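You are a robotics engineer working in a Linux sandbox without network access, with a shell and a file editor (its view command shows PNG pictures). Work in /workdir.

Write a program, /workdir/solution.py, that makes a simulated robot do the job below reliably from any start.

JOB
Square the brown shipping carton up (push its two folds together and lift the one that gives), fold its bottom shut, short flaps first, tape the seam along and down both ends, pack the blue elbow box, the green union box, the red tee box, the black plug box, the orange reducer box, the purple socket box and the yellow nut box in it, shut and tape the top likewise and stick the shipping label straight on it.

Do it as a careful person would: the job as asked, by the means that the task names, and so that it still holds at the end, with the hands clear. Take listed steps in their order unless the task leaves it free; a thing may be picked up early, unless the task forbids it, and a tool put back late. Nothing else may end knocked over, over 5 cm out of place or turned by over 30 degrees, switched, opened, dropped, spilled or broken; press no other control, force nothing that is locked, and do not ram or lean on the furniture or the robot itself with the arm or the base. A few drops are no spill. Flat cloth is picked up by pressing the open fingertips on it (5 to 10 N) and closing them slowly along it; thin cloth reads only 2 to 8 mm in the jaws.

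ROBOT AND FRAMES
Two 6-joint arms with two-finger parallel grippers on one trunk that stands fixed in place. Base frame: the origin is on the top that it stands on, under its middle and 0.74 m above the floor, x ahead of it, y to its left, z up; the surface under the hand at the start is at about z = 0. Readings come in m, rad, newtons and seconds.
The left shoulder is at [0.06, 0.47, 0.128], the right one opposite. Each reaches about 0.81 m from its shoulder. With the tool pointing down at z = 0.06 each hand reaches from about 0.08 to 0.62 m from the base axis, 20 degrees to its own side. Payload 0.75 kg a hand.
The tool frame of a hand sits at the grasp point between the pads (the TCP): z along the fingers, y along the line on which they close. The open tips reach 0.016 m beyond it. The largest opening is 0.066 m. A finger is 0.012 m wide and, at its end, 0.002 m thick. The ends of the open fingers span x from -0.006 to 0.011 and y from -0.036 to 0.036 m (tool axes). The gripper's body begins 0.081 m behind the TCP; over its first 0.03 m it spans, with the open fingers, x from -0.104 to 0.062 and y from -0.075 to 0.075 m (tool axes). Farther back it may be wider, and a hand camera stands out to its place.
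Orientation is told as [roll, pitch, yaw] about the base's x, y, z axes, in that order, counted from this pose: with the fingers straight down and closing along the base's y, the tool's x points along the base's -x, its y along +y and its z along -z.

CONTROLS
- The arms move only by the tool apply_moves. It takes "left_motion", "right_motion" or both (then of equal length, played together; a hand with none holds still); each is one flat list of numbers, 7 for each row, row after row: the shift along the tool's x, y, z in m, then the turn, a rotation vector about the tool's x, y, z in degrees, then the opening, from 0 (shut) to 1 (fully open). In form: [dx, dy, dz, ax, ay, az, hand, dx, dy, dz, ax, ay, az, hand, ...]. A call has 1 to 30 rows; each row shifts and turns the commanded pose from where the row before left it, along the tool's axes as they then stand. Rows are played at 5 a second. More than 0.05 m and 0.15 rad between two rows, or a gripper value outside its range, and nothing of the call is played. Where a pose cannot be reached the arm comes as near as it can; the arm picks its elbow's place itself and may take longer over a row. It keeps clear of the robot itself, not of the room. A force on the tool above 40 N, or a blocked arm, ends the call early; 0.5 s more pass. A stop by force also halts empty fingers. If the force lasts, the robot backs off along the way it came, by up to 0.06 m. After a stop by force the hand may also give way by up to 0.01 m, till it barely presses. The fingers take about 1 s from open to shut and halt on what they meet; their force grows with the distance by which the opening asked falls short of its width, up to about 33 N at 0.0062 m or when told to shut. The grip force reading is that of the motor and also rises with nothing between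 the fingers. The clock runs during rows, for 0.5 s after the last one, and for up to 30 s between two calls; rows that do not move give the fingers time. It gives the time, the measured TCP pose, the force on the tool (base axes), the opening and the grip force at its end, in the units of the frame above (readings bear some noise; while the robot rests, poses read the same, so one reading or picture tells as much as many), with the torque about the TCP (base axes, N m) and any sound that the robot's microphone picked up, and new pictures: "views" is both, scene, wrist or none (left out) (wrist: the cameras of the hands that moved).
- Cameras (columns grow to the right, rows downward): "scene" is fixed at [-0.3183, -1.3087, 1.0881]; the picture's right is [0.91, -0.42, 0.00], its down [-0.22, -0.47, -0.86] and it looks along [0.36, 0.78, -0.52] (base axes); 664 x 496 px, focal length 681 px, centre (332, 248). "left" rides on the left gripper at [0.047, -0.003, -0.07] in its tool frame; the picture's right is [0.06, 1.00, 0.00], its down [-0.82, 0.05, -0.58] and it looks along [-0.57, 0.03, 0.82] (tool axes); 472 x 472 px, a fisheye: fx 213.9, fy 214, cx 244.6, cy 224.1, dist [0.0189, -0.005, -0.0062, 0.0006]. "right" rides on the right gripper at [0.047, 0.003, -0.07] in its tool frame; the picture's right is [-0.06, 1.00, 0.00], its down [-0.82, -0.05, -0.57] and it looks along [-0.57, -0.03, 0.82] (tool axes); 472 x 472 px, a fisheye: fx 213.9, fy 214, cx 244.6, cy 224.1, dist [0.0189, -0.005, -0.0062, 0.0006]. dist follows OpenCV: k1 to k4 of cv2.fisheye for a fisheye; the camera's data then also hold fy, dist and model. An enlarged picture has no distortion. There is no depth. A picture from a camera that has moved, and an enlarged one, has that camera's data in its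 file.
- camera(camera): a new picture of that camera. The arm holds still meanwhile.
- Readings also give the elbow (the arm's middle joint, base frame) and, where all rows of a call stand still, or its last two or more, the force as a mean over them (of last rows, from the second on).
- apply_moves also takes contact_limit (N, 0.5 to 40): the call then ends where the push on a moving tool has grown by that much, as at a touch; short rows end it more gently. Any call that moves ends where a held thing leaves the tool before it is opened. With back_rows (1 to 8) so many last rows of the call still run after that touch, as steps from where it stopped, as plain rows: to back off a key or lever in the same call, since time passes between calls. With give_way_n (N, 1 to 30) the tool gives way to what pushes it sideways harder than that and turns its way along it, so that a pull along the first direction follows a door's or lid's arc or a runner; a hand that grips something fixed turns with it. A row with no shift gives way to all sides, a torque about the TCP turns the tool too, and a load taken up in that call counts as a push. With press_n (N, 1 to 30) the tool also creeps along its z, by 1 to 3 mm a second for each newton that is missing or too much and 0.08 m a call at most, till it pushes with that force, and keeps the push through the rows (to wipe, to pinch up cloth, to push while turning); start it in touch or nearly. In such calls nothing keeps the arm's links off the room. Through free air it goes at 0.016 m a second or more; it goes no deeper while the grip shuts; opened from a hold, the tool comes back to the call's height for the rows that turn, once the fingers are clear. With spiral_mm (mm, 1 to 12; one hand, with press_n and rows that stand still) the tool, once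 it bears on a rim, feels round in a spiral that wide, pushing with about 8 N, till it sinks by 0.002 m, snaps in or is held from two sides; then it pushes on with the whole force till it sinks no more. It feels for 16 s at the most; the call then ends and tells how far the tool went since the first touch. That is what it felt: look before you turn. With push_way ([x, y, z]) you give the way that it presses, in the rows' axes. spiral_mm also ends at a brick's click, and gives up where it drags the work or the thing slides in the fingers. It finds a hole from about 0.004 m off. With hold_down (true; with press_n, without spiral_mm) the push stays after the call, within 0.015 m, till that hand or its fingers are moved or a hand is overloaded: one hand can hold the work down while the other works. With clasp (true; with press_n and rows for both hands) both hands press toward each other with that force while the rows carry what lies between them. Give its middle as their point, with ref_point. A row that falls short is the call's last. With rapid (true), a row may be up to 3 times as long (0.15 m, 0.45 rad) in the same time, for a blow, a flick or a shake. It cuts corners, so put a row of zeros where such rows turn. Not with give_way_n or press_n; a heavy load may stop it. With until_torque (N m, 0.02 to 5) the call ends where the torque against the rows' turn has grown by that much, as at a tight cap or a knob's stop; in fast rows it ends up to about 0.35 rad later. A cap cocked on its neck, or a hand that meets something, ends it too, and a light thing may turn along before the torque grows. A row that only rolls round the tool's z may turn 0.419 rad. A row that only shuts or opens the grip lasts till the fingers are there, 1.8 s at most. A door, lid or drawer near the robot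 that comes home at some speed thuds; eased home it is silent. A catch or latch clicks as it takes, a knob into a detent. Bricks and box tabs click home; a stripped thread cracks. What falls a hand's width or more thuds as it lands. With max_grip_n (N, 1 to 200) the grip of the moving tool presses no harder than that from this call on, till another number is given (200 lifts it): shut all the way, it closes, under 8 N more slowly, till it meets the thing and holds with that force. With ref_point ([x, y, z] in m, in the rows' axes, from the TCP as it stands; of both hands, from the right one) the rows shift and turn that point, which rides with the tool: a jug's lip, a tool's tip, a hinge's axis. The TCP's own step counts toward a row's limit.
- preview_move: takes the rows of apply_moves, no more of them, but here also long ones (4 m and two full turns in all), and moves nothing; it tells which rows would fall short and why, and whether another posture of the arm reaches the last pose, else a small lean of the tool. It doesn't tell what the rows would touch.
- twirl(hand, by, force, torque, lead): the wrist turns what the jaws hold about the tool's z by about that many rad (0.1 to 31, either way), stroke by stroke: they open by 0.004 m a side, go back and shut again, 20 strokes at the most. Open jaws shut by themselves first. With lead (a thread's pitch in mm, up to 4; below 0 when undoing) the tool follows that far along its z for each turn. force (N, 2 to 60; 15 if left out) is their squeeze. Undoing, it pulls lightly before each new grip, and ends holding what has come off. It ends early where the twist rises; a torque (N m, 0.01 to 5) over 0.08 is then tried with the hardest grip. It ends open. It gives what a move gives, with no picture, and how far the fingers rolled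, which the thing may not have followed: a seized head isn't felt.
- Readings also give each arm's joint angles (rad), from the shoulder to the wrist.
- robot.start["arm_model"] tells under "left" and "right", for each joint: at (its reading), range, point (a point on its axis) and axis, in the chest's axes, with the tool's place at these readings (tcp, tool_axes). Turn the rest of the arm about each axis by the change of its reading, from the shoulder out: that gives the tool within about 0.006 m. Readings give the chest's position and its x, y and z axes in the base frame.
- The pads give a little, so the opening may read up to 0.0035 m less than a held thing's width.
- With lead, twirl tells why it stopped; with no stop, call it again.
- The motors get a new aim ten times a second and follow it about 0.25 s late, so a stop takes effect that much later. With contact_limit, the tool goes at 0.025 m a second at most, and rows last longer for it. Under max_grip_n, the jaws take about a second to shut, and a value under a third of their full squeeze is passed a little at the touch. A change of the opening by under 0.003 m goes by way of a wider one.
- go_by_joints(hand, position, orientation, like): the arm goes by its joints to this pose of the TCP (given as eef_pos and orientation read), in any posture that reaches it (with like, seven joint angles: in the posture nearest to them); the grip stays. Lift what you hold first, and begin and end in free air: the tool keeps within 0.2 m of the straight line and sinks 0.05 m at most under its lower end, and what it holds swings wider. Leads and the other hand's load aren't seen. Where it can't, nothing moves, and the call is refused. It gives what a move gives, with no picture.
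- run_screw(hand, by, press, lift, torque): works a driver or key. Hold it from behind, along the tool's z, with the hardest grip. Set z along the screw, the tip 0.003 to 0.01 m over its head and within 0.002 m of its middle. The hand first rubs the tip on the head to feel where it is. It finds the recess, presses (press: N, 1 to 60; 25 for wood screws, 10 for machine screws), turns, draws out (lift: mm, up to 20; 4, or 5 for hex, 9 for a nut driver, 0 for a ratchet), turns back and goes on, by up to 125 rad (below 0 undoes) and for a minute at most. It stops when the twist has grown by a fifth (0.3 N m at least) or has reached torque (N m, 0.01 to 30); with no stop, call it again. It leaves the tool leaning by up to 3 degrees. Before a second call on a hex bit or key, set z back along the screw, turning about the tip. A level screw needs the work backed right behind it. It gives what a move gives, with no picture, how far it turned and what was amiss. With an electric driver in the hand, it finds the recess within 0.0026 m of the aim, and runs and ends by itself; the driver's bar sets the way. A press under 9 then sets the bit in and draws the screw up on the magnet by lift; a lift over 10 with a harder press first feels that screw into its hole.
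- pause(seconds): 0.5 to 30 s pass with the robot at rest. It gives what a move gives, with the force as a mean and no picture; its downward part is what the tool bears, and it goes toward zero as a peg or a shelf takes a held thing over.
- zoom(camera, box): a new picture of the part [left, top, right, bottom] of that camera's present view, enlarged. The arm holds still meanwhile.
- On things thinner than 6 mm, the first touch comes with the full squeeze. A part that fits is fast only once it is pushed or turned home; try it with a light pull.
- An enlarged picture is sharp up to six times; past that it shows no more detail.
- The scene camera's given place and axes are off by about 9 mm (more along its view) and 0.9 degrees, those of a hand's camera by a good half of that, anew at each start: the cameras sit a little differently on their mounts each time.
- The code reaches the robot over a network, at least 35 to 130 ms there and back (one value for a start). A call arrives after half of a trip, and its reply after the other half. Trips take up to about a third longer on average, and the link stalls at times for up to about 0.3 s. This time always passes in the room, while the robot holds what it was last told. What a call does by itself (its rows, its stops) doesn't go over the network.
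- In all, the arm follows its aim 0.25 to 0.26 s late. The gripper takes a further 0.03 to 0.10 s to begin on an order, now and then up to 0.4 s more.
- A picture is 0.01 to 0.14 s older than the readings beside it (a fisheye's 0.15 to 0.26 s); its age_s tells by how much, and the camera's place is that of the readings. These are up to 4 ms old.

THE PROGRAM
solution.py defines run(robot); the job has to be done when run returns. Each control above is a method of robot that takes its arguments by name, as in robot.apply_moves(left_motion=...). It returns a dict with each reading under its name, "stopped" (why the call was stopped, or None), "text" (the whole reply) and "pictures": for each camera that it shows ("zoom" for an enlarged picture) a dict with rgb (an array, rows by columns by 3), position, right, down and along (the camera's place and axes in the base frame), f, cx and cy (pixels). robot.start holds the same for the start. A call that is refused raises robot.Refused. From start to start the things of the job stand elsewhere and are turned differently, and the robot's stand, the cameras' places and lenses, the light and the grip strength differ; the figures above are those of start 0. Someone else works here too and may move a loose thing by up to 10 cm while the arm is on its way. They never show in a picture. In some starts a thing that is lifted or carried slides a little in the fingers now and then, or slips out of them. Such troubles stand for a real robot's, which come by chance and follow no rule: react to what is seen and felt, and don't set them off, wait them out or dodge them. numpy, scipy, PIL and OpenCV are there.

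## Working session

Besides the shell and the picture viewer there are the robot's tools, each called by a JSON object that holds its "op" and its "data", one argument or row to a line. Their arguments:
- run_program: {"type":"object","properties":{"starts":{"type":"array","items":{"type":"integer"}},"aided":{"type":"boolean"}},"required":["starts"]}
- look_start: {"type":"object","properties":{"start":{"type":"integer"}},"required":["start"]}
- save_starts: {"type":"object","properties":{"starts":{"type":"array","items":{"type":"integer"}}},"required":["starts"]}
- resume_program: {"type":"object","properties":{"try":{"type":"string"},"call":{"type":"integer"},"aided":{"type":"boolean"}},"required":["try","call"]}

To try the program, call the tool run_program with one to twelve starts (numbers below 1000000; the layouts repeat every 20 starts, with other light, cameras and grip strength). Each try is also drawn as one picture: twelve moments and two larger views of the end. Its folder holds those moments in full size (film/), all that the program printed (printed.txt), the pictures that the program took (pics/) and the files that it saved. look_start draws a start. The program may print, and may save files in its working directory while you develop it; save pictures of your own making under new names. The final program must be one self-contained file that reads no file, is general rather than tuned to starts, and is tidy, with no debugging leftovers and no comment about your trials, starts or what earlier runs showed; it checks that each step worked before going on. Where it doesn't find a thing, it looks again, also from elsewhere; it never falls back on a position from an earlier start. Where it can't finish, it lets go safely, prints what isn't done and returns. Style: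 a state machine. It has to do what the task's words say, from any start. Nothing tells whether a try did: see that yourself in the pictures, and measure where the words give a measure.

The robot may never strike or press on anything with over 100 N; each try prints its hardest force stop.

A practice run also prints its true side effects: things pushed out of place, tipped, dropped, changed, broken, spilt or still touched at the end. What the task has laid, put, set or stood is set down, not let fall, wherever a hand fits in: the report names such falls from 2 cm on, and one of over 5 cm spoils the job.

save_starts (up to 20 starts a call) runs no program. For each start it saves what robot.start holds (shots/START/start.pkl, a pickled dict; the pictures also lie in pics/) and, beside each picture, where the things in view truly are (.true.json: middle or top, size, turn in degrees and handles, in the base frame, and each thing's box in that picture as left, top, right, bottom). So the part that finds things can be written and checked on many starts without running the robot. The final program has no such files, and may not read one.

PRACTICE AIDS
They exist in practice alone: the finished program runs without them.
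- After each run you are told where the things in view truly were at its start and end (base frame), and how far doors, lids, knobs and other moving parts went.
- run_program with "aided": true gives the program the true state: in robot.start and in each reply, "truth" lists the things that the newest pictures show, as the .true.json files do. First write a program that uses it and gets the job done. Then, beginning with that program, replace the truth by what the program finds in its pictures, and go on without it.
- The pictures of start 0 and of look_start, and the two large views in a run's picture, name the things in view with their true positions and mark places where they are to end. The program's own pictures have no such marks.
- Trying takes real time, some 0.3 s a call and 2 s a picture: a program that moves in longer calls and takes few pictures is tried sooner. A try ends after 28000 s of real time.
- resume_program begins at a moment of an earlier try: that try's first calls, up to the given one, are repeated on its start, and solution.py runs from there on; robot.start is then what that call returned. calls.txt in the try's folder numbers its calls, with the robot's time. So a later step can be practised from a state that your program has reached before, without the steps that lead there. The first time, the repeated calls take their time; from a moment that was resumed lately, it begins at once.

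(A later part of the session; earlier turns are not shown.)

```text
start 136: the program ran to its end; ended at 1282 s after 670 calls; force stops 1, the hardest at 40 N; side effects: none; picture: runs/103_start136/film.png
truly, at the start (base frame, m): brown shipping carton middle [0.372, 0.179, 0.002], turned -106.0 degrees; blue elbow box middle [0.272, 0.39, 0.018], turned 101.0 degrees; brown shipping carton inside top [0.329, 0.191, 0.079], turned -106.0 degrees; green union box middle [0.149, 0.271, 0.018], turned 16.0 degrees; red tee box middle [0.318, 0.492, 0.018], turned 108.0 degrees; black plug box middle [0.507, 0.354, 0.018], turned -144.0 degrees; orange reducer box middle [0.393, 0.34, 0.018], turned 177.0 degrees; purple socket box middle [0.221, 0.511, 0.018], turned -158.0 degrees; yellow nut box middle [0.403, 0.455, 0.018], turned -96.0 degrees; shipping label middle [0.285, -0.166, 0.075], turned -96.0 degrees; red tape gun middle [0.327, -0.381, 0.029], turned 15.0 degrees; brown shipping carton left bottom flap middle [0.3, 0.236, 0.008], turned to 0.0 degrees (shut 90.0, open 0.0); brown shipping carton left wall middle [0.381, 0.213, 0.008], turned to 2.0 degrees (shut 90.0, open 0.0); brown shipping carton front bottom flap middle [0.286, 0.203, 0.002], turned to 0.0 degrees (shut 90.0, open 0.0); label feeder middle [0.311, -0.169, 0.038], turned -96.0 degrees; brown shipping carton left top flap middle [0.463, 0.189, 0.008], turned to 0.0 degrees (shut 90.0, open 0.0)
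truly, at the end (base frame, m): brown shipping carton middle [0.392, 0.079, 0.052], turned -36.0 degrees; brown shipping carton inside top [0.346, 0.017, 0.008], turned -36.0 degrees; shipping label middle [0.34, -0.013, 0.105], turned 55.0 degrees; red tape gun middle [0.327, -0.384, 0.029], turned 34.0 degrees; label feeder middle [0.311, -0.168, 0.038], turned -96.0 degrees; brown shipping carton left top flap middle [0.29, 0.059, 0.099], turned to 90.0 degrees (shut 90.0, open 0.0); brown shipping carton front top flap middle [0.369, 0.048, 0.103], turned to 90.2 degrees (shut 90.0, open 0.0); brown shipping carton left wall middle [0.258, 0.081, 0.052], turned to 87.6 degrees (shut 90.0, open 0.0); orange t-shirt middle [0.23, -0.743, 0.026]; brown shipping carton right top flap middle [0.408, -0.03, 0.099], turned to 90.0 degrees (shut 90.0, open 0.0); brown shipping carton back wall middle [0.306, -0.049, 0.052], turned to 92.4 degrees (shut 90.0, open 0.0); brown shipping carton right wall middle [0.439, -0.051, 0.052], turned to 87.6 degrees (shut 90.0, open 0.0); brown shipping carton back top flap middle [0.329, -0.018, 0.103], turned to 90.3 degrees (shut 90.0, open 0.0)
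truly, parts that move: brown shipping carton left bottom flap turns from 90 (shut) to 0 (open) degrees: 0 at the start, 0 to 100 on the way, 89.7 at the end; brown shipping carton left wall turns from 90 (shut) to 0 (open) degrees: 2 at the start, 2 to 135 on the way, 87.6 at the end; brown shipping carton front bottom flap turns from 90 (shut) to 0 (open) degrees: 0 at the start, -13.9 to 90.3 on the way, 90 at the end; brown shipping carton left top flap turns from 90 (shut) to 0 (open) degrees: 0 at the start, 0 to 102.3 on the way, 90 at the end; brown shipping carton front top flap turns from 90 (shut) to 0 (open) degrees: 0 at the start, -87.8 to 90.3 on the way, 90.2 at the end; brown shipping carton back wall turns from 90 (shut) to 0 (open) degrees: 178 at the start, 45 to 178 on the way, 92.4 at the end; brown shipping carton back top flap turns from 90 (shut) to 0 (open) degrees: 0 at the start, -84.8 to 90.3 on the way, 90.3 at the end; brown shipping carton back bottom flap turns from 90 (shut) to 0 (open) degrees: 0 at the start, -9.7 to 90.3 on the way, 90 at the end
square: a move was stopped: stopped in row 4 (right hand): the force on the tool passed its limit at 40 N (the readings are from after the stop); the commanded pose is now the measured one
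The carton is packed, sealed and labelled.

start 137: the program ran to its end; ended at 1156 s after 616 calls; force stops 0; side effects: none; picture: runs/103_start137/film.png
truly, at the start (base frame, m): blue elbow box middle [0.138, 0.169, 0.018], turned -16.0 degrees; brown shipping carton inside top [0.292, 0.094, 0.079], turned -91.0 degrees; green union box middle [0.401, 0.443, 0.018], turned 136.0 degrees; red tee box middle [0.362, 0.284, 0.018], turned 164.0 degrees; black plug box middle [0.452, 0.285, 0.018], turned 142.0 degrees; orange reducer box middle [0.297, 0.434, 0.018], turned -37.0 degrees; purple socket box middle [0.184, 0.367, 0.018], turned 109.0 degrees; yellow nut box middle [0.586, 0.317, 0.018], turned 88.0 degrees; shipping label middle [0.35, -0.241, 0.075], turned -89.0 degrees; red tape gun middle [0.344, -0.426, 0.029], turned 8.0 degrees; label feeder middle [0.376, -0.24, 0.038], turned -89.0 degrees; brown shipping carton left bottom flap middle [0.253, 0.13, 0.008], turned to 0.0 degrees (shut 90.0, open 0.0); brown shipping carton left wall middle [0.338, 0.128, 0.008], turned to 2.0 degrees (shut 90.0, open 0.0); brown shipping carton left top flap middle [0.422, 0.126, 0.008], turned to 0.0 degrees (shut 90.0, open 0.0); brown shipping carton front bottom flap middle [0.248, 0.095, 0.002], turned to 0.0 degrees (shut 90.0, open 0.0); orange t-shirt middle [0.23, -0.793, 0.026]
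truly, at the end (base frame, m): brown shipping carton middle [0.388, 0.05, 0.052], turned -44.0 degrees; shipping label middle [0.322, -0.035, 0.105], turned 46.0 degrees; red tape gun middle [0.344, -0.431, 0.029], turned -11.0 degrees; label feeder middle [0.376, -0.24, 0.038], turned -89.0 degrees; brown shipping carton right top flap middle [0.389, -0.06, 0.099], turned to 89.9 degrees (shut 90.0, open 0.0); brown shipping carton right wall middle [0.417, -0.085, 0.052], turned to 87.5 degrees (shut 90.0, open 0.0); brown shipping carton left top flap middle [0.285, 0.045, 0.099], turned to 89.9 degrees (shut 90.0, open 0.0); brown shipping carton left wall middle [0.257, 0.07, 0.052], turned to 87.5 degrees (shut 90.0, open 0.0); brown shipping carton back wall middle [0.286, -0.065, 0.052], turned to 92.5 degrees (shut 90.0, open 0.0); brown shipping carton back top flap middle [0.312, -0.037, 0.103], turned to 90.3 degrees (shut 90.0, open 0.0); brown shipping carton front top flap middle [0.362, 0.022, 0.103], turned to 90.2 degrees (shut 90.0, open 0.0); orange t-shirt middle [0.23, -0.793, 0.026]
truly, parts that move: brown shipping carton left bottom flap turns from 90 (shut) to 0 (open) degrees: 0 at the start, 0 to 100.9 on the way, 89.7 at the end; brown shipping carton left wall turns from 90 (shut) to 0 (open) degrees: 2 at the start, 2 to 135 on the way, 87.5 at the end; brown shipping carton left top flap turns from 90 (shut) to 0 (open) degrees: 0 at the start, 0 to 100.6 on the way, 89.9 at the end; brown shipping carton front bottom flap turns from 90 (shut) to 0 (open) degrees: 0 at the start, -3.6 to 90.3 on the way, 90 at the end; brown shipping carton front top flap turns from 90 (shut) to 0 (open) degrees: 0 at the start, -85.5 to 90.3 on the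 way, 90.2 at the end; brown shipping carton back bottom flap turns from 90 (shut) to 0 (open) degrees: 0 at the start, -3.4 to 90.3 on the way, 90 at the end; brown shipping carton right bottom flap turns from 90 (shut) to 0 (open) degrees: -0 at the start, -0 to 101.3 on the way, 89.7 at the end; brown shipping carton back wall turns from 90 (shut) to 0 (open) degrees: 178 at the start, 45 to 178 on the way, 92.5 at the end
pack: the green box was missed
The carton is packed, sealed and labelled.

start 138: the program ran to its end; ended at 901 s after 497 calls; force stops 0; side effects: none; picture: runs/103_start138/film.png
truly, at the start (base frame, m): brown shipping carton middle [0.332, 0.102, 0.002], turned -83.0 degrees; blue elbow box middle [0.578, 0.381, 0.018], turned -113.0 degrees; brown shipping carton inside top [0.287, 0.096, 0.079], turned -83.0 degrees; green union box middle [0.096, 0.302, 0.018], turned -29.0 degrees; red tee box middle [0.288, 0.373, 0.018], turned -111.0 degrees; black plug box middle [0.376, 0.433, 0.018], turned 132.0 degrees; orange reducer box middle [0.237, 0.264, 0.018], turned 14.0 degrees; purple socket box middle [0.242, 0.517, 0.018], turned -142.0 degrees; yellow nut box middle [0.378, 0.3, 0.018], turned 43.0 degrees; shipping label middle [0.33, -0.223, 0.075], turned -85.0 degrees; red tape gun middle [0.465, -0.431, 0.029], turned -5.0 degrees; label feeder middle [0.356, -0.221, 0.038], turned -85.0 degrees; brown shipping carton left top flap middle [0.412, 0.147, 0.008], turned to 0.0 degrees (shut 90.0, open 0.0); brown shipping carton left wall middle [0.327, 0.137, 0.008], turned to 2.0 degrees (shut 90.0, open 0.0); orange t-shirt middle [0.23, -0.793, 0.026]; brown shipping carton front top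 flap middle [0.42, 0.113, 0.002], turned to 0.0 degrees (shut 90.0, open 0.0)
truly, at the end (base frame, m): brown shipping carton middle [0.367, 0.04, 0.052], turned -46.0 degrees; green union box middle [0.091, 0.216, 0.018], turned 0.0 degrees; red tee box middle [0.434, 0.369, 0.018], turned -180.0 degrees; black plug box middle [0.376, 0.433, 0.018], turned 132.0 degrees; orange reducer box middle [0.093, 0.126, 0.018], turned -90.0 degrees; purple socket box middle [0.242, 0.517, 0.018], turned -142.0 degrees; yellow nut box middle [0.461, 0.457, 0.018], turned 90.0 degrees; shipping label middle [0.33, -0.223, 0.075], turned -85.0 degrees; red tape gun middle [0.469, -0.431, 0.029], turned -10.0 degrees; label feeder middle [0.356, -0.221, 0.038], turned -85.0 degrees; brown shipping carton right top flap middle [0.391, -0.096, 0.137], turned to 0.0 degrees (shut 90.0, open 0.0); brown shipping carton back top flap middle [0.239, -0.091, 0.127], turned to -50.8 degrees (shut 90.0, open 0.0); brown shipping carton front top flap middle [0.388, 0.06, 0.128], turned to -49.2 degrees (shut 90.0, open 0.0); brown shipping carton right wall middle [0.391, -0.096, 0.052], turned to 87.6 degrees (shut 90.0, open 0.0); brown shipping carton left top flap middle [0.236, 0.066, 0.137], turned to 0.0 degrees (shut 90.0, open 0.0); brown shipping carton back wall middle [0.26, -0.07, 0.052], turned to 92.4 degrees (shut 90.0, open 0.0)
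truly, parts that move: brown shipping carton left top flap turns from 90 (shut) to 0 (open) degrees: 0 at the start, 0 to 0 on the way, 0 at the end; brown shipping carton left wall turns from 90 (shut) to 0 (open) degrees: 2 at the start, 2 to 135.1 on the way, 87.6 at the end; brown shipping carton front top flap turns from 90 (shut) to 0 (open) degrees: 0 at the start, -84.8 to 1.1 on the way, -49.2 at the end; brown shipping carton left bottom flap turns from 90 (shut) to 0 (open) degrees: 0 at the start, 0 to 98.1 on the way, 89.7 at the end; brown shipping carton front bottom flap turns from 90 (shut) to 0 (open) degrees: 0 at the start, -9.4 to 90.3 on the way, 90 at the end; brown shipping carton back wall turns from 90 (shut) to 0 (open) degrees: 178 at the start, 45 to 178 on the way, 92.4 at the end; brown shipping carton back bottom flap turns from 90 (shut) to 0 (open) degrees: 0 at the start, -7.7 to 90.3 on the way, 90 at the end; brown shipping carton right bottom flap turns from 90 (shut) to 0 (open) degrees: -0 at the start, -0 to 94.6 on the way, 89.7 at the end
pack: the blue is not to be seen
pack: the left arm has no way to do this
pack: the left arm has no way to do this
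pack: the left arm has no way to do this
pack: the left arm has no way to do this
pack: the left arm has no way to do this
Not done: pack the boxes, fold the top, tape the top, stick the label on straight and flat

start 139: the program ran to its end; ended at 1195 s after 664 calls; force stops 0; side effects: none; picture: runs/103_start139/film.png
truly, at the start (base frame, m): brown shipping carton middle [0.295, 0.059, 0.002], turned -95.0 degrees; blue elbow box middle [0.113, 0.099, 0.018], turned 82.0 degrees; brown shipping carton inside top [0.251, 0.063, 0.079], turned -95.0 degrees; green union box middle [0.26, 0.3, 0.018], turned -64.0 degrees; red tee box middle [0.13, 0.214, 0.018], turned -139.0 degrees; black plug box middle [0.139, 0.334, 0.018], turned -135.0 degrees; orange reducer box middle [0.349, 0.333, 0.018], turned 14.0 degrees; purple socket box middle [0.382, 0.238, 0.018], turned 40.0 degrees; yellow nut box middle [0.259, 0.454, 0.018], turned -33.0 degrees; shipping label middle [0.175, -0.283, 0.075], turned -78.0 degrees; brown shipping carton left wall middle [0.298, 0.094, 0.008], turned to 2.0 degrees (shut 90.0, open 0.0); brown shipping carton back wall middle [0.283, -0.09, 0.011], turned to 178.0 degrees (shut 90.0, open 0.0); brown shipping carton front bottom flap middle [0.207, 0.066, 0.002], turned to 0.0 degrees (shut 90.0, open 0.0); brown shipping carton front top flap middle [0.384, 0.052, 0.002], turned to 0.0 degrees (shut 90.0, open 0.0); brown shipping carton left bottom flap middle [0.213, 0.101, 0.008], turned to 0.0 degrees (shut 90.0, open 0.0); brown shipping carton left top flap middle [0.383, 0.087, 0.008], turned to 0.0 degrees (shut 90.0, open 0.0)
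truly, at the end (base frame, m): brown shipping carton middle [0.358, 0.032, 0.054], turned -50.0 degrees; shipping label middle [0.329, -0.009, 0.106], turned 41.0 degrees; red tape gun middle [0.467, -0.364, 0.029], turned 39.0 degrees; label feeder middle [0.2, -0.278, 0.038], turned -78.0 degrees; brown shipping carton right wall middle [0.374, -0.106, 0.053], turned to 87.6 degrees (shut 90.0, open 0.0); brown shipping carton right top flap middle [0.348, -0.078, 0.1], turned to 89.8 degrees (shut 90.0, open 0.0); brown shipping carton back top flap middle [0.274, -0.048, 0.103], turned to 90.0 degrees (shut 90.0, open 0.0); brown shipping carton back wall middle [0.245, -0.073, 0.052], turned to 92.4 degrees (shut 90.0, open 0.0); brown shipping carton left wall middle [0.229, 0.065, 0.053], turned to 87.6 degrees (shut 90.0, open 0.0); brown shipping carton left top flap middle [0.255, 0.036, 0.1], turned to 89.8 degrees (shut 90.0, open 0.0); brown shipping carton front top flap middle [0.329, 0.007, 0.104], turned to 90.2 degrees (shut 90.0, open 0.0); brown shipping carton back bottom flap middle [0.275, -0.047, 0.002], turned to 89.4 degrees (shut 90.0, open 0.0)
truly, parts that move: brown shipping carton left wall turns from 90 (shut) to 0 (open) degrees: 2 at the start, 2 to 135 on the way, 87.6 at the end; brown shipping carton back wall turns from 90 (shut) to 0 (open) degrees: 178 at the start, 45 to 178 on the way, 92.4 at the end; brown shipping carton front bottom flap turns from 90 (shut) to 0 (open) degrees: 0 at the start, -0.6 to 90.3 on the way, 89.4 at the end; brown shipping carton front top flap turns from 90 (shut) to 0 (open) degrees: 0 at the start, -83.8 to 90.3 on the way, 90.2 at the end; brown shipping carton left bottom flap turns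 from 90 (shut) to 0 (open) degrees: 0 at the start, 0 to 100.3 on the way, 89.6 at the end; brown shipping carton left top flap turns from 90 (shut) to 0 (open) degrees: 0 at the start, 0 to 96.7 on the way, 89.8 at the end; brown shipping carton back bottom flap turns from 90 (shut) to 0 (open) degrees: 0 at the start, -3.3 to 90.3 on the way, 89.4 at the end; brown shipping carton back top flap turns from 90 (shut) to 0 (open) degrees: 0 at the start, -90.1 to 90.3 on the way, 90 at the end
pack: the left arm cannot follow the path
pack: the left arm has no way to do this
The carton is packed, sealed and labelled.

start 142: the program ran to its end; ended at 1265 s after 674 calls; force stops 0; side effects: none; picture: runs/103_start142/film.png
truly, at the start (base frame, m): brown shipping carton middle [0.307, 0.112, 0.002], turned -79.0 degrees; blue elbow box middle [0.214, 0.41, 0.018], turned -96.0 degrees; brown shipping carton inside top [0.263, 0.104, 0.079], turned -79.0 degrees; green union box middle [0.561, 0.32, 0.018], turned 167.0 degrees; red tee box middle [0.405, 0.283, 0.018], turned 99.0 degrees; black plug box middle [0.303, 0.304, 0.018], turned -114.0 degrees; orange reducer box middle [0.426, 0.385, 0.018], turned -32.0 degrees; purple socket box middle [0.118, 0.233, 0.018], turned -48.0 degrees; yellow nut box middle [0.39, 0.498, 0.018], turned 64.0 degrees; shipping label middle [0.34, -0.22, 0.075], turned -94.0 degrees; red tape gun middle [0.337, -0.429, 0.029], turned 22.0 degrees; label feeder middle [0.366, -0.222, 0.038], turned -94.0 degrees; brown shipping carton left top flap middle [0.384, 0.163, 0.008], turned to 0.0 degrees (shut 90.0, open 0.0); brown shipping carton left wall middle [0.3, 0.147, 0.008], turned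 to 2.0 degrees (shut 90.0, open 0.0); brown shipping carton front top flap middle [0.394, 0.129, 0.002], turned to 0.0 degrees (shut 90.0, open 0.0); brown shipping carton left bottom flap middle [0.217, 0.131, 0.008], turned to 0.0 degrees (shut 90.0, open 0.0)
truly, at the end (base frame, m): brown shipping carton middle [0.38, 0.053, 0.052], turned -44.0 degrees; shipping label middle [0.354, 0.013, 0.105], turned 46.0 degrees; red tape gun middle [0.341, -0.431, 0.029], turned 27.0 degrees; label feeder middle [0.366, -0.222, 0.038], turned -94.0 degrees; brown shipping carton right wall middle [0.408, -0.082, 0.052], turned to 87.5 degrees (shut 90.0, open 0.0); brown shipping carton right top flap middle [0.38, -0.056, 0.099], turned to 89.9 degrees (shut 90.0, open 0.0); brown shipping carton left top flap middle [0.276, 0.049, 0.099], turned to 89.9 degrees (shut 90.0, open 0.0); brown shipping carton left wall middle [0.248, 0.074, 0.052], turned to 87.5 degrees (shut 90.0, open 0.0); brown shipping carton back wall middle [0.276, -0.061, 0.052], turned to 92.4 degrees (shut 90.0, open 0.0); brown shipping carton back top flap middle [0.303, -0.034, 0.103], turned to 90.1 degrees (shut 90.0, open 0.0); brown shipping carton front top flap middle [0.353, 0.026, 0.103], turned to 90.3 degrees (shut 90.0, open 0.0)
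truly, parts that move: brown shipping carton left top flap turns from 90 (shut) to 0 (open) degrees: 0 at the start, 0 to 98.5 on the way, 89.9 at the end; brown shipping carton left wall turns from 90 (shut) to 0 (open) degrees: 2 at the start, 2 to 135 on the way, 87.5 at the end; brown shipping carton front top flap turns from 90 (shut) to 0 (open) degrees: 0 at the start, -83.6 to 90.3 on the way, 90.3 at the end; brown shipping carton left bottom flap turns from 90 (shut) to 0 (open) degrees: 0 at the start, 0 to 100.3 on the way, 89.7 at the end; brown shipping carton front bottom flap turns from 90 (shut) to 0 (open) degrees: 0 at the start, -1.5 to 90.3 on the way, 90 at the end; brown shipping carton back wall turns from 90 (shut) to 0 (open) degrees: 178 at the start, 45 to 178 on the way, 92.4 at the end; brown shipping carton back top flap turns from 90 (shut) to 0 (open) degrees: 0 at the start, -85.4 to 90.3 on the way, 90.1 at the end; brown shipping carton back bottom flap turns from 90 (shut) to 0 (open) degrees: 0 at the start, -1.7 to 90.3 on the way, 90 at the end
check_tape: the tape has gaps
The carton is packed, sealed and labelled.

start 144: the program ran to its end; ended at 1141 s after 606 calls; force stops 0; side effects: none; picture: runs/103_start144/film.png
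truly, at the start (base frame, m): brown shipping carton middle [0.308, 0.052, 0.002], turned -83.0 degrees; blue elbow box middle [0.357, 0.365, 0.018], turned 173.0 degrees; brown shipping carton inside top [0.263, 0.047, 0.079], turned -83.0 degrees; green union box middle [0.259, 0.45, 0.018], turned -59.0 degrees; red tee box middle [0.125, 0.249, 0.018], turned -162.0 degrees; black plug box middle [0.062, 0.328, 0.018], turned -2.0 degrees; orange reducer box middle [0.221, 0.338, 0.018], turned -26.0 degrees; purple socket box middle [0.484, 0.371, 0.018], turned -23.0 degrees; yellow nut box middle [0.349, 0.243, 0.018], turned 74.0 degrees; shipping label middle [0.102, -0.268, 0.075], turned -58.0 degrees; brown shipping carton left wall middle [0.304, 0.087, 0.008], turned to 2.0 degrees (shut 90.0, open 0.0); brown shipping carton front bottom flap middle [0.219, 0.042, 0.002], turned to 0.0 degrees (shut 90.0, open 0.0); brown shipping carton back wall middle [0.325, -0.097, 0.011], turned to 178.0 degrees (shut 90.0, open 0.0); brown shipping carton left bottom flap middle [0.219, 0.077, 0.008], turned to 0.0 degrees (shut 90.0, open 0.0); brown shipping carton back bottom flap middle [0.237, -0.107, 0.011], turned to 0.0 degrees (shut 90.0, open 0.0); brown shipping carton front top flap middle [0.396, 0.063, 0.002], turned to 0.0 degrees (shut 90.0, open 0.0)
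truly, at the end (base frame, m): brown shipping carton middle [0.388, 0.012, 0.052], turned -53.0 degrees; shipping label middle [0.354, -0.025, 0.105], turned 38.0 degrees; red tape gun middle [0.373, -0.473, 0.029], turned -22.0 degrees; label feeder middle [0.124, -0.254, 0.038], turned -58.0 degrees; brown shipping carton right wall middle [0.395, -0.124, 0.052], turned to 89.5 degrees (shut 90.0, open 0.0); brown shipping carton right top flap middle [0.372, -0.094, 0.099], turned to 90.0 degrees (shut 90.0, open 0.0); brown shipping carton back top flap middle [0.297, -0.059, 0.103], turned to 90.1 degrees (shut 90.0, open 0.0); brown shipping carton back wall middle [0.266, -0.083, 0.052], turned to 90.5 degrees (shut 90.0, open 0.0); brown shipping carton left wall middle [0.259, 0.053, 0.052], turned to 89.5 degrees (shut 90.0, open 0.0); brown shipping carton left top flap middle [0.282, 0.023, 0.099], turned to 90.0 degrees (shut 90.0, open 0.0); brown shipping carton front top flap middle [0.357, -0.012, 0.103], turned to 90.3 degrees (shut 90.0, open 0.0)
truly, parts that move: brown shipping carton left wall turns from 90 (shut) to 0 (open) degrees: 2 at the start, 2 to 135 on the way, 89.5 at the end; brown shipping carton front bottom flap turns from 90 (shut) to 0 (open) degrees: 0 at the start, -3.2 to 90.3 on the way, 90 at the end; brown shipping carton back wall turns from 90 (shut) to 0 (open) degrees: 178 at the start, 45 to 178 on the way, 90.5 at the end; brown shipping carton left bottom flap turns from 90 (shut) to 0 (open) degrees: 0 at the start, 0 to 100.7 on the way, 89.7 at the end; brown shipping carton back bottom flap turns from 90 (shut) to 0 (open) degrees: 0 at the start, -3.1 to 90.3 on the way, 90 at the end; brown shipping carton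 front top flap turns from 90 (shut) to 0 (open) degrees: 0 at the start, -84.7 to 90.3 on the way, 90.3 at the end; brown shipping carton left top flap turns from 90 (shut) to 0 (open) degrees: 0 at the start, 0 to 102.1 on the way, 90 at the end; brown shipping carton back top flap turns from 90 (shut) to 0 (open) degrees: 0 at the start, -83.9 to 90.3 on the way, 90.1 at the end
fold: the left arm has no way to do this
The carton is packed, sealed and labelled.
```

```bash
cd /workdir; sed -n 1,62p runs/103_start133/log.txt | cut -c1-170; echo ......; grep -n "===== pack" runs/103_start138/log.txt | head -1; awk '/===== pack/{f=1} f' runs/103_start138/log.txt | head -62 | cut -c1-190; echo ......; grep -B3 -m1 TROUBLE runs/103_start110/log.txt | cut -c1-200
```

```text
#0 t0 ===== survey cpu 1 pics 0 real 0
#5 t5   go l 0.97  q[-1.   0.3  1.2 -0.   1.6  0. ]
#7 t8    found carton [332  15   7] [-92.  90.   0.]
#7 t8 look l 0.0s car 113/114 
#7 t8    found gun [ 504 -325   29] [-2. -0. -0.]
#7 t8    found leaflet [526  87   0] [-0. -0. 30.]
#7 t8    found blue [255 261  18] [94. -0. -0.]
#7 t8    found green [131 172  18] [-8. -0. -0.]
#7 t8    found red [346 275  18] [34.  0.  0.]
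#10 t16 look l 0.1s car 93/93 
#13 t25 look l 0.1s car 100/108 
#16 t36 look l 0.1s car 103/106 
#18 t43    found leaflet [531  99   0] [-2.  0. 30.]
#18 t43    found blue [260 278  18] [94. -0. -0.]
#18 t43    found red [353 294  18] [33. -0. -0.]
#18 t43 look l 0.6s car 95/95 
#18 t43    found feeder [ 233 -225   37] [-83.  -0.   0.]
#21 t52 look l 0.1s car 93/106 lea 5/9 
#21 t52   go l 0.62  q[-1.4 -0.2  2.1  0.   1.5 -0. ]
#23 t58 look l 0.1s car 58/58 fee 15/29 
#23 t58    found purple [256 380  18] [22.  0. -0.]
#23 t58    wall [0.665 0.585]
#23 t58   go l 0.89  q[-0.5 -0.2  1.9  0.   1.7  0. ]
#25 t61 look l 0.1s car 48/63 lea 0/12 
#25 t61    found orange [429 500  18] [105.  -0.   0.]
#25 t61    found yellow [238 470  18] [116.   0.   0.]
#25 t61    wall [0.665 0.646]
#25 t61   go l 0.89  q[-0.3 -0.3  2.  -0.   1.2  0. ]
#27 t63 look l 0.1s car 63/64 pur 8/12 
#27 t63    found black [467 389  18] [121.  -0.   0.]
#27 t63    wall [0.665 0.646]
#28 t64   go r 0.96  q[ 1.   0.5  0.8 -0.   1.8  0. ]
#30 t67 look r 0.2s car 78/81 UNSURE ['feeder']
#32 t73 look r 0.1s car 79/89 fee 14/26 lea 7/11 UNSURE ['feeder']
#34 t76 look r 0.1s car 74/75 blu 6/9 UNSURE ['feeder']
#36 t82 look r 0.1s car 82/87 fee 7/12 bla 8/12 UNSURE ['feeder']
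#39 t90 look r 0.2s car 82/90 UNSURE ['feeder']
#41 t97 look r 0.1s car 83/88 fee 5/10 UNSURE ['feeder']
#41 t97   go r 0.89  q[ 0.6 -0.6  2.1 -0.   1.6  0. ]
#43 t103    found gun [ 498 -318   28] [ 0. -0.  0.]
#43 t103 look r 0.2s car 19/19 
#43 t103   go r 0.99  q[ 0.4  0.1  1.5 -0.   1.6  0. ]
#45 t105 look r 0.1s car 16/18 fee 18/38 
#47 t107 look s 0.5s gun 27/50 fee 23/42 gre 10/20 red 11/18 ora 11/16 pur 12/18 yel 3/15 UNSURE ['black', 'blue', 'carton', 'leaflet']
#47 t107 ===== make_room cpu 9 pics 19 real 187
#47 t107   go l 0.98  q[-1.  -0.2  2.1 -0.   0.8  0. ] r 0.98  q[ 1.1 -0.   1.8 -0.   0.8  0. ]
#51 t110    found green [120 188  18] [-4.  0.  0.]
#51 t110    found red [340 291  18] [36. -0.  0.]
#51 t110    found leaflet [368  14   0] [-5.  0. 30.]
#51 t110 look lrs 2.1s car 114/190 lea 19/61 gre 33/50 yel 9/18 UNSURE ['black', 'blue', 'feeder', 'leaflet']
#51 t110       carton [338  41   6] [-91  90   0] sk2 up[0 0 0 0] | TRUE None yawNone tiltNone aNone 
#51 t110 TROUBLE choose_place:3164 < do_make_room:3425 :: there is no room to work on the carton
#51 t110 ===== recover cpu 11 pics 22 real 200
#51 t110 ===== make_room cpu 11 pics 22 real 200
#51 t110   go l 0.85  q[-0.7 -0.1  1.9 -0.4  1.   1. ] r 0.88  q[ 1.1  0.3  1.2 -0.   1.3  0. ]
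#55 t115    found green [124 183  18] [171.  -0.   0.]
#55 t115    found red [342 292  18] [220.  -0.  -0.]
#55 t115 look lrs 1.8s car 106/159 fee 33/62 red 18/30 bla 13/21 yel 9/18 UNSURE ['blue', 'feeder', 'leaflet']
#55 t115       carton [339  41   7] [-91  90   0] sk2 up[0 0 0 0] | TRUE None yawNone tiltNone aNone 
#55 t115 TROUBLE choose_place:3164 < do_make_room:3425 :: there is no room to work on the carton
#55 t115 ===== recover cpu 13 pics 25 real 210
#55 t115 ===== make_room cpu 13 pics 25 real 210
......
332:#374 t746 ===== pack cpu 59 pics 139 real 1287
#374 t746 ===== pack cpu 59 pics 139 real 1287
#374 t746   go l 0.16 [-1, 0, 0.07] q[-0.2  0.7  1.  -0.   1.5  1.8]
#378 t751    found blue [603 380  18] [68.  0. -0.]
#378 t751 look ls 0.5s car 98/110 blu 32/72 
#380 t751 look ls 0.4s car 100/108 UNSURE ['blue']
#380 t751   go l 0.96  q[-0.2 -0.1  1.9  0.   0.8 -0. ]
#383 t757 look ls 0.4s car 21/28 UNSURE ['blue']
#383 t757   go l 0.98  q[-0.5  0.   1.7  0.4  1.1 -1. ]
#386 t760 look ls 0.3s car 22/29 UNSURE ['blue']
#387 t760   go l 0.98  q[-0.2 -0.2  1.9  0.   1.2 -0. ]
#389 t763   go l 0.99  q[-0.7  0.1  1.5  0.   1.2 -0. ]
#391 t765   go l 0.88  q[-0.5 -0.6  2.1 -0.   1.6 -0. ]
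#393 t767   go l 0.99  q[-1.  -0.4  2.1  0.   1.2 -0. ]
#395 t770   go l 0.57  q[ 0.4 -0.5  2.3 -0.2  1.8  2.7]
#397 t774   go l 0.84  q[-1.5 -0.2  1.8  0.   1.5  0. ]
#399 t778   go r 0.99  q[ 0.6  0.   1.7 -0.   1.2  0. ]
#402 t782   go r 0.98  q[ 1.  -0.6  2.2 -0.   1.3  0. ]
#404 t784   go r 0.99  q[ 1.5 -0.8  2.3 -0.   1.4  0. ]
#406 t786   go r 0.98  q[ 0.1 -0.2  1.9 -0.   1.2  0. ]
#408 t790   go r 0.98  q[ 0.4 -1.1  2.4 -0.   1.5  0.1]
#410 t792   go r 0.88  q[ 1.4 -1.2  2.3 -0.   2.   0.2]
#412 t795   go l 0.96  q[ 0.2  0.   1.7 -0.4  1.1  1. ]
#415 t799 look ls 0.3s car 45/52 UNSURE ['blue']
#416 t799   go l 0.98  q[-0.2 -0.2  1.9  0.   1.2 -0. ]
#418 t802   go l 0.99  q[-0.7  0.1  1.5  0.   1.2 -0. ]
#420 t804   go l 0.88  q[-0.5 -0.6  2.1 -0.   1.6 -0. ]
#422 t807   go l 0.99  q[-1.  -0.4  2.1  0.   1.2 -0. ]
#424 t809   go l 0.57  q[ 0.4 -0.5  2.3 -0.2  1.8  2.7]
#426 t814   go l 0.84  q[-1.5 -0.2  1.8  0.   1.5  0. ]
#428 t818   go r 0.96  q[ 0.6  0.   1.7 -0.   1.2  0. ]
#430 t821   go r 0.98  q[ 1.  -0.6  2.2 -0.   1.3  0. ]
#432 t823   go r 0.99  q[ 1.5 -0.8  2.3 -0.   1.4  0. ]
#434 t825   go r 0.98  q[ 0.1 -0.2  1.9 -0.   1.2  0. ]
#436 t828   go r 0.98  q[ 0.4 -1.1  2.4 -0.   1.5  0.1]
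#438 t831   go r 0.88  q[ 1.4 -1.2  2.3 -0.   2.   0.2]
#440 t834   go l 0.96  q[-0.6  0.3  1.3  0.5  1.4 -1.5]
#443 t838 look ls 0.4s car 22/29 UNSURE ['blue']
#444 t838   go l 0.96  q[-0.2 -0.2  1.9  0.   1.2 -0. ]
#446 t842   go l 0.99  q[-0.7  0.1  1.5  0.   1.2 -0. ]
#448 t844   go l 0.88  q[-0.5 -0.6  2.1 -0.   1.6 -0. ]
#450 t847   go l 0.99  q[-1.  -0.4  2.1  0.   1.2 -0. ]
#452 t849   go l 0.57  q[ 0.4 -0.5  2.3 -0.2  1.8  2.7]
#454 t853   go l 0.84  q[-1.5 -0.2  1.8  0.   1.5  0. ]
#456 t858   go r 0.96  q[ 0.6  0.   1.7 -0.   1.2  0. ]
#458 t861   go r 0.98  q[ 1.  -0.6  2.2 -0.   1.3  0. ]
#460 t863   go r 0.99  q[ 1.5 -0.8  2.3 -0.   1.4  0. ]
#462 t865   go r 0.98  q[ 0.1 -0.2  1.9 -0.   1.2  0. ]
#464 t868   go r 0.98  q[ 0.4 -1.1  2.4 -0.   1.5  0.1]
#466 t871   go r 0.88  q[ 1.4 -1.2  2.3 -0.   2.   0.2]
#468 t874 TROUBLE inspect:1860 < prepare:1924 < pick_box:2147 < pack_box:3252 < do_pack:3520 :: the blue is not to be seen
#468 t874 ===== recover cpu 65 pics 190 real 1504
#469 t876      r[-2 -4 -3] w66 
#469 t876 ===== pack cpu 65 pics 190 real 1506
#469 t876   go l 0.96  q[-1.1 -0.1  1.8  0.   1.  -0. ] r 0.97  q[ 1.1 -0.2  1.9 -0.   1.   0. ]
#473 t878 look lrs 0.2s car 423/469 UNSURE ['blue']
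#473 t878   go l 0.99  q[-0.2 -0.1  1.9  0.   0.8 -0. ]
#476 t882 look ls 0.4s car 12/19 UNSURE ['blue']
#476 t882   go l 0.98  q[-0.5  0.   1.7  0.4  1.1 -1. ]
#479 t885    found blue [687 344  18] [162.  -0.  -0.]
#479 t885 look ls 0.4s car 12/19 blu 10/15 
#479 t885 ===== pack cpu 66 pics 197 real 1526
#479 t885 TROUBLE choose:1281 < prepare:1919 < drag_box:2124 < take_box_aside:2139 < pack_box:3251 < do_pack:3520 :: the left arm has no way to do this
......
#0 t0 ===== survey cpu 0 pics 0 real 0
#4 t8     apply_moves STOP stopped in row 14 (right hand): the arm was blocked; the commanded pose is now the measured one stopped in row 14 (right hand): the arm was blocked; the commanded pose is no
#5 t8 TROUBLE run_plan:1436 < <genexpr>:1418 < travel:1418 < rest:1831 < survey:2009 < do_survey:3421 :: an arm met something on its way
```

```bash
cd /workdir; cat build.sh; wc -l src/*.py; cat src/i_survey.py; cat src/y_job.py
```

```text
#!/bin/bash
# build.sh [dev]
cd /workdir
if [ "$1" = dev ]; then (echo "import os; os.environ['OPENBLAS_NUM_THREADS']='1'"; cat src/[a-z]_*.py) > solution.py; else cat src/[a-y]_*.py | grep -v "match.outlines = outlines" > solution.py; fi
python3 -m py_compile solution.py && wc -l solution.py
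   115 src/a_geometry.py
   118 src/b_arm.py
   189 src/c_things.py
   170 src/d_belief.py
   409 src/e_view.py
   458 src/f_arms.py
   291 src/g_eyes.py
   204 src/h_handwork.py
    83 src/i_survey.py
   234 src/j_boxes.py
   271 src/k_squaring.py
   220 src/l_flaps.py
   284 src/m_tape.py
   145 src/n_turning.py
    86 src/o_packing.py
   118 src/p_label.py
   259 src/y_job.py
   199 src/z_dev.py
  3853 total
# ---------------------------------------------------------------- the first look round

WANTED = ("carton", "gun", "feeder", "leaflet", *BOXES)


class Surveying(Handwork):
    """Finds all the things, and learns the arms' reading errors by viewing them from varied postures."""

    def find_missing(self, view):
        for name in WANTED:
            if name not in self.belief or name in self.eyes.unsure:
                self.eyes.seek(name, [view])

    def take_stock(self, camera):
        view, match = self.eyes.look(camera), Match()
        if "carton" not in self.belief:
            self.eyes.seek("carton", [view])
        over_bench = camera in HANDS and self.belief.tool(camera)[1][2, 2] < -0.85
        if "carton" in self.belief:
            match = self.eyes.study([view], fingers=over_bench)
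        self.find_missing(view)
        return view, match

    def find_side_wall(self, view):
        """The left elbow may swing out as far as the foot of the wall, where the bright bench ends."""
        across = np.arange(0.5, 0.76, 0.002)
        pixels = view.pixels(np.array([[(x, y, 0) for y in across] for x in np.linspace(0.2, 0.6, 11)]))
        bright = view.sample(pixels).mean(axis=2) > 0.55
        ends = [np.flatnonzero(row[:-12] & ~np.convolve(row, np.ones(12), "valid")[1:].astype(bool) & shown[12:])
                for row, shown in zip(bright, view.shows(pixels))]
        feet = np.array([across[end[0]] for end in ends if len(end)])
        if len(feet) >= 6 and (np.abs(feet - np.median(feet)) < 0.008).sum() >= 6:
            self.arms.walls[1] = np.median(feet) - 0.002

    def varied_postures(self, hand, target, count):
        """Postures that all show a point and differ as much as possible, in a short order."""
        rng, bearing = self.arms.rng, azimuth_of(target - SHOULDER[hand])
        options = [(0, [vantage(target + rng.uniform(-0.06, 0.06, 3) * FLAT, bearing + rng.uniform(-80, 80),
                                rng.uniform(32, 80), rng.uniform(0.24, 0.32), rng.uniform(-150, 150))]) for _ in range(150)]
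        usable = [c.start for c in self.arms.rate(hand, options, Room(self.arms, hand), 2 * len(options)) if c.score > 0.85]
        picked = [self.arms.posture(hand)]
        weights = np.array([2.5, 2.5, 2, 0.8, 1.3, 0.5])
        for _ in range(min(count, len(usable))):
            picked.append(max(usable, key=lambda q: min(norm(weights * (q - other)) for other in picked)))
        tours = ([picked[0], *order, picked[0]] for order in itertools.permutations(picked[1:]))
        return min(tours, key=lambda tour: np.abs(np.diff(tour, axis=0)).max(axis=1).sum())[1:-1]

    def survey(self):
        arms, belief, eyes = self.arms, self.belief, self.eyes
        for camera in {"scene", *HANDS} - set(eyes.whole):
            eyes.view(camera, self.robot.start["pictures"][camera])
        arms.keep_out = [fixture((0.4, 0, 0), (0.7, 1.4, 0.2)), fixture((0.58, 0.03, 0.15), (0.2, 0.6, 0.3))]
        self.open_to(dict.fromkeys(HANDS, FULL_OPENING))
        self.rest(*HANDS)
        self.find_missing(eyes.close_up(BENCH_MIDDLE, 0.45))
        for hand in HANDS:
            for attempt in range(4):
                middle = belief["carton"][:3] * FLAT if "carton" in belief else BENCH_MIDDLE
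                self.face(middle + 0.06 * SIDE[hand] * Y, [hand], attempt, pitch=75)
                if self.take_stock(hand)[1].confirms("carton"):
                    break
                belief.set(hand, np.zeros(len(ARM_SPREAD)), ARM_SPREAD)
            else:
                raise Trouble("the carton is not to be seen")
            for q in self.varied_postures(hand, belief["carton"][:3] * FLAT, 5):
                try:
                    arms.travel(**{hand: q})
                except NoPath:
                    continue
                self.take_stock(hand)
            for x, y in ((0.1, 0.26), (0.25, 0.36), (0.44, 0.33))[hand == "right":]:
                self.face(np.array([x, y * SIDE[hand], 0]), [hand], pitch=75)
                view, _ = self.take_stock(hand)
                if hand == "left":
                    self.find_side_wall(view)
            self.rest(hand)
        eyes.study([eyes.close_up(BENCH_MIDDLE, 0.4)])
        for name in WANTED:
            if name not in belief and not self.search(name) and name != "leaflet":
                raise Trouble(f"the {name} is not to be seen")
        arms.keep_out = [] if "leaflet" in belief else arms.keep_out[1:]


# ---------------------------------------------------------------- the job

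class Job(Labelling):
    """A state machine: each state does one step, checks it, and names the next state."""

    TRIES = collections.defaultdict(lambda: 6, fold=10, tape=8, return_gun=5, right_gun=3)
    ROUNDS = collections.defaultdict(lambda: 14, fold=32, recover=80)

    def __init__(self, robot):
        super().__init__(robot)
        self.state = self.resumed = "survey"
        self.failures, self.rounds, self.jams = (collections.Counter() for _ in range(3))
        self.side, self.taped, self.dropped = "bottom", set(), set()
        self.packed, self.goal_place = self.eyes.stowed, WORK_PLACE
        self.gun_home = self.gun_left_at = None
        self.cramped, self.edge_hop = False, 0.011
        self.open_steps = ["square the carton", "fold the bottom", "tape the bottom", "pack the boxes",
                           "fold the top", "tape the top", "stick the label on straight and flat"]

    def tick_off(self, step):
        if step in self.open_steps:
            self.open_steps.remove(step)

    def do_survey(self):
        self.survey()
        return "make_room"

    def do_make_room(self):
        self.goal_place = self.choose_place(("fold", "tape"), False)
        self.make_room()
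        return "square"

    def do_square(self):
        if self.belief["carton"][SKEW] < SQUARE_ENOUGH * DEG:
            self.square()
        return "stand_up"

    def do_stand_up(self):
        if abs(self.belief["carton"][4]) > 10 * DEG:
            self.suit_lying_carton()
            self.stand_up()
        self.tick_off("square the carton")
        return "fold"

    def do_fold(self):
        if self.folded():
            self.tick_off(f"fold the {self.side}")
            self.suit_carton_to("tape")
            return "take_gun"
        self.suit_carton_to("fold", "tape")
        self.fold_next()
        return "fold"

    def do_take_gun(self):
        self.pick_gun()
        return "tape"

    def do_tape(self):
        if "gun" not in self.belief.holder:
            return "take_gun"
        self.tape()
        self.taped.add(self.side)
        return "return_gun"

    def do_return_gun(self):
        if "gun" not in self.belief.holder:
            self.pick_gun()
        self.put_gun_back()
        return "leave_gun" if self.gun_is_home() or self.rounds[self.task()] > 2 else "return_gun"

    def do_right_gun(self):
        if "gun" in self.eyes.unsure:
            self.arms.pause(2)
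            self.seen("gun", "scene")
        self.inspect("gun", ["right"])
        if self.gun_is_home() or self.rounds[self.task()] > 6:
            return "leave_gun"
        self.shift_gun()
        return "right_gun"

    def do_leave_gun(self):
        p, G = self.belief.pose("gun")
        if self.eyes.gun_fallen and "gun" not in self.eyes.unsure and G[2, 2] > 0.96:
            self.belief.set("gun", [*p[:2], GUN_WIDTH / 2, azimuth_of(G[:, 0]) * DEG, 0, 0], JUST_FOUND)
            self.eyes.gun_fallen = False
            if self.side in self.taped and not self.gun_is_home():
                return "return_gun"
        return "check_tape" if self.side in self.taped else "give_up" if self.eyes.gun_fallen else "fold"

    def do_check_tape(self):
        if self.tape_holds():
            self.tick_off(f"tape the {self.side}")
        elif self.failures[self.task()] < 2:
            self.taped.discard(self.side)
            self.eyes.sealed = False
            raise Trouble("the tape has gaps", then="fold")
        return "turn_over" if self.side == "bottom" else "take_label"

    def do_turn_over(self):
        if not self.upright():
            self.suit_carton_to("turn")
            self.goal_place = self.choose_place(("fold", "tape", "pack"), True, (1, -1))
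            self.carry_carton(self.goal_place, (1, -1))
            return "turn_over"
        self.side, self.eyes.sealed = "top", False
        self.eyes.floors = (0, CARTON_FLOOR, CARTON_FLOOR + BOX_SIZE[2])
        return "splay"

    def do_splay(self):
        self.suit_carton_to("fold", "tape", "pack")
        self.bend_long(-85, SPLAYED, hold=10)
        if self.folds()[0].max() > -30:
            raise Trouble("the long flaps do not stay open")
        self.rest("right")
        return "pack"

    def do_pack(self):
        name = next((name for name in BOXES if name not in self.packed), None)
        if name is None:
            self.tick_off("pack the boxes")
            self.belief.absent.update(BOXES)
            return "fold"
        if not self.in_carton(name):
            self.pack_box(name)
        if self.in_carton(name):
            self.packed.append(name)
        return "pack"

    def do_reopen(self):
        """The left hand has found no way into the carton: see to its flaps and its place anew."""
        if self.belief.held_by("left"):
            self.park_box(self.belief.held_by("left"), self.carton_plots())
        self.expect_flaps(SPLAYED, SPLAYED, 0, doubt=10)
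        self.inspect("carton")
        self.suit_carton_to("pack", "fold")
        return "splay"

    def do_take_label(self):
        self.pick_label()
        return "stick_label"

    def do_stick_label(self):
        if "label" in self.belief.holder:
            self.stick_label()
        return "smooth_label"

    def do_smooth_label(self):
        if "label" in self.eyes.unsure:
            self.inspect("label")
        self.smooth_label()
        askew, lifted = self.label_faults()
        if lifted > 0.005 and self.rounds[self.task()] < 3:
            return "smooth_label"
        if askew < 8 and lifted < 0.008:
            self.tick_off("stick the label on straight and flat")
        return "finish"

    def do_finish(self):
        self.rest(*HANDS)
        return "done"

    def do_recover(self):
        """Get the hands clear after trouble, and doubt what they may have pushed."""
        if "carton" in self.belief:
            self.belief.loosen("carton", carton_noise(0.005, 3))
            self.eyes.unsure.add("carton")
        for h in HANDS:
            if not self.belief.held_by(h) and self.arms.width(h) > self.arms.opening[h] + 0.0015:
                self.arms.grip(**{h: min(FULL_OPENING, self.arms.width(h) + 0.015)})
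        for h in HANDS:
            if Room(self.arms, h).gaps(self.arms.posture(h))[0] < 0.03:
                self.withdraw(h)
        return self.resumed

    def do_give_up(self):
        """Lay down what the hands hold, and take them away."""
        for hand in HANDS:
            with contextlib.suppress(Trouble, self.robot.Refused):
                if self.belief.held_by(hand) == "gun":
                    self.put_gun_back()
                elif self.belief.held_by(hand) in BOXES:
                    self.park_box(self.belief.held_by(hand), self.carton_plots())
            with contextlib.suppress(Trouble, self.robot.Refused):
                if self.belief.held_by(hand):
                    self.lay_down(self.belief.held_by(hand), hand)
        for hand in HANDS:
            with contextlib.suppress(Trouble, self.robot.Refused):
                self.rest(hand)
        return "done"

    def task(self):
        return self.state, self.side, len(self.packed)

    def lose(self, name):
        """A thing has fallen; it may lie anywhere, any way up."""
        self.belief.let_go(name, JUST_FOUND)
        self.belief[name][2] = min(self.belief[name][2], 0.03)
        self.dropped.add(name)
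        self.eyes.unsure.add(name)
        self.eyes.tumbled.add(name)
        self.eyes.gun_fallen |= name == "gun"

    def after(self, trouble):
        """The state that follows trouble."""
        print(f"{self.state}: {trouble}")
        if isinstance(trouble, Slipped):
            self.lose(trouble.name)
        if self.state in ("take_gun", "return_gun") and "gun" in self.eyes.unsure - set(self.belief.holder) and self.gun_home:
            self.eyes.gun_fallen = True
        if self.state == "recover":
            return self.resumed
        self.cramped = isinstance(trouble, NoWay) and self.state in ("fold", "splay", "tape")
        self.failures[self.task()] += 1
        if not isinstance(trouble, (NoWay, Slipped)):
            self.arms.shun_postures()
        if self.failures[self.task()] < self.TRIES[self.state]:
            self.resumed = self.retry_from(trouble)
        elif self.state in ("right_gun", "return_gun") and "gun" not in self.belief.holder:
            self.resumed = "leave_gun"
        else:
            self.resumed = "give_up"
        return "recover"

    def retry_from(self, trouble):
        no_way = isinstance(trouble, NoWay)
        if self.state in ("take_gun", "tape", "return_gun") and self.eyes.gun_fallen:
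            return "right_gun"
        if self.state == "tape" and "gun" in self.belief.holder:
            return "return_gun"
        if self.state == "square" and no_way and self.belief["carton"][SKEW] < STILL_FLAT * DEG:
            return "make_room"
        if self.state == "pack" and no_way and self.belief.held_by("left"):
            return "reopen"
        return getattr(trouble, "then", None) or self.state

    def step(self):
        self.rounds[self.task()] += 1
        if self.rounds[self.task()] > self.ROUNDS[self.state]:
            self.state = "give_up"
        try:
            if "carton" in self.eyes.unsure and self.state not in ("survey", "recover", "return_gun", "give_up"):
                self.inspect("carton", [h for h in HANDS if not self.belief.held_by(h)], self.eyes.doubts)
            following = getattr(self, "do_" + self.state)()
            if self.state != "recover":
                self.arms.shunned.clear()
            self.state = following
        except (Trouble, self.robot.Refused, np.linalg.LinAlgError) as trouble:
            self.state = self.after(trouble)

    def run(self):
        while self.state != "done":
            self.step()
        if self.gun_home and not self.gun_is_home():
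            self.open_steps.append("put the tape gun back")
        print("Not done: " + ", ".join(self.open_steps) if self.open_steps else "The carton is packed, sealed and labelled.")


def run(robot):
    Job(robot).run()
```

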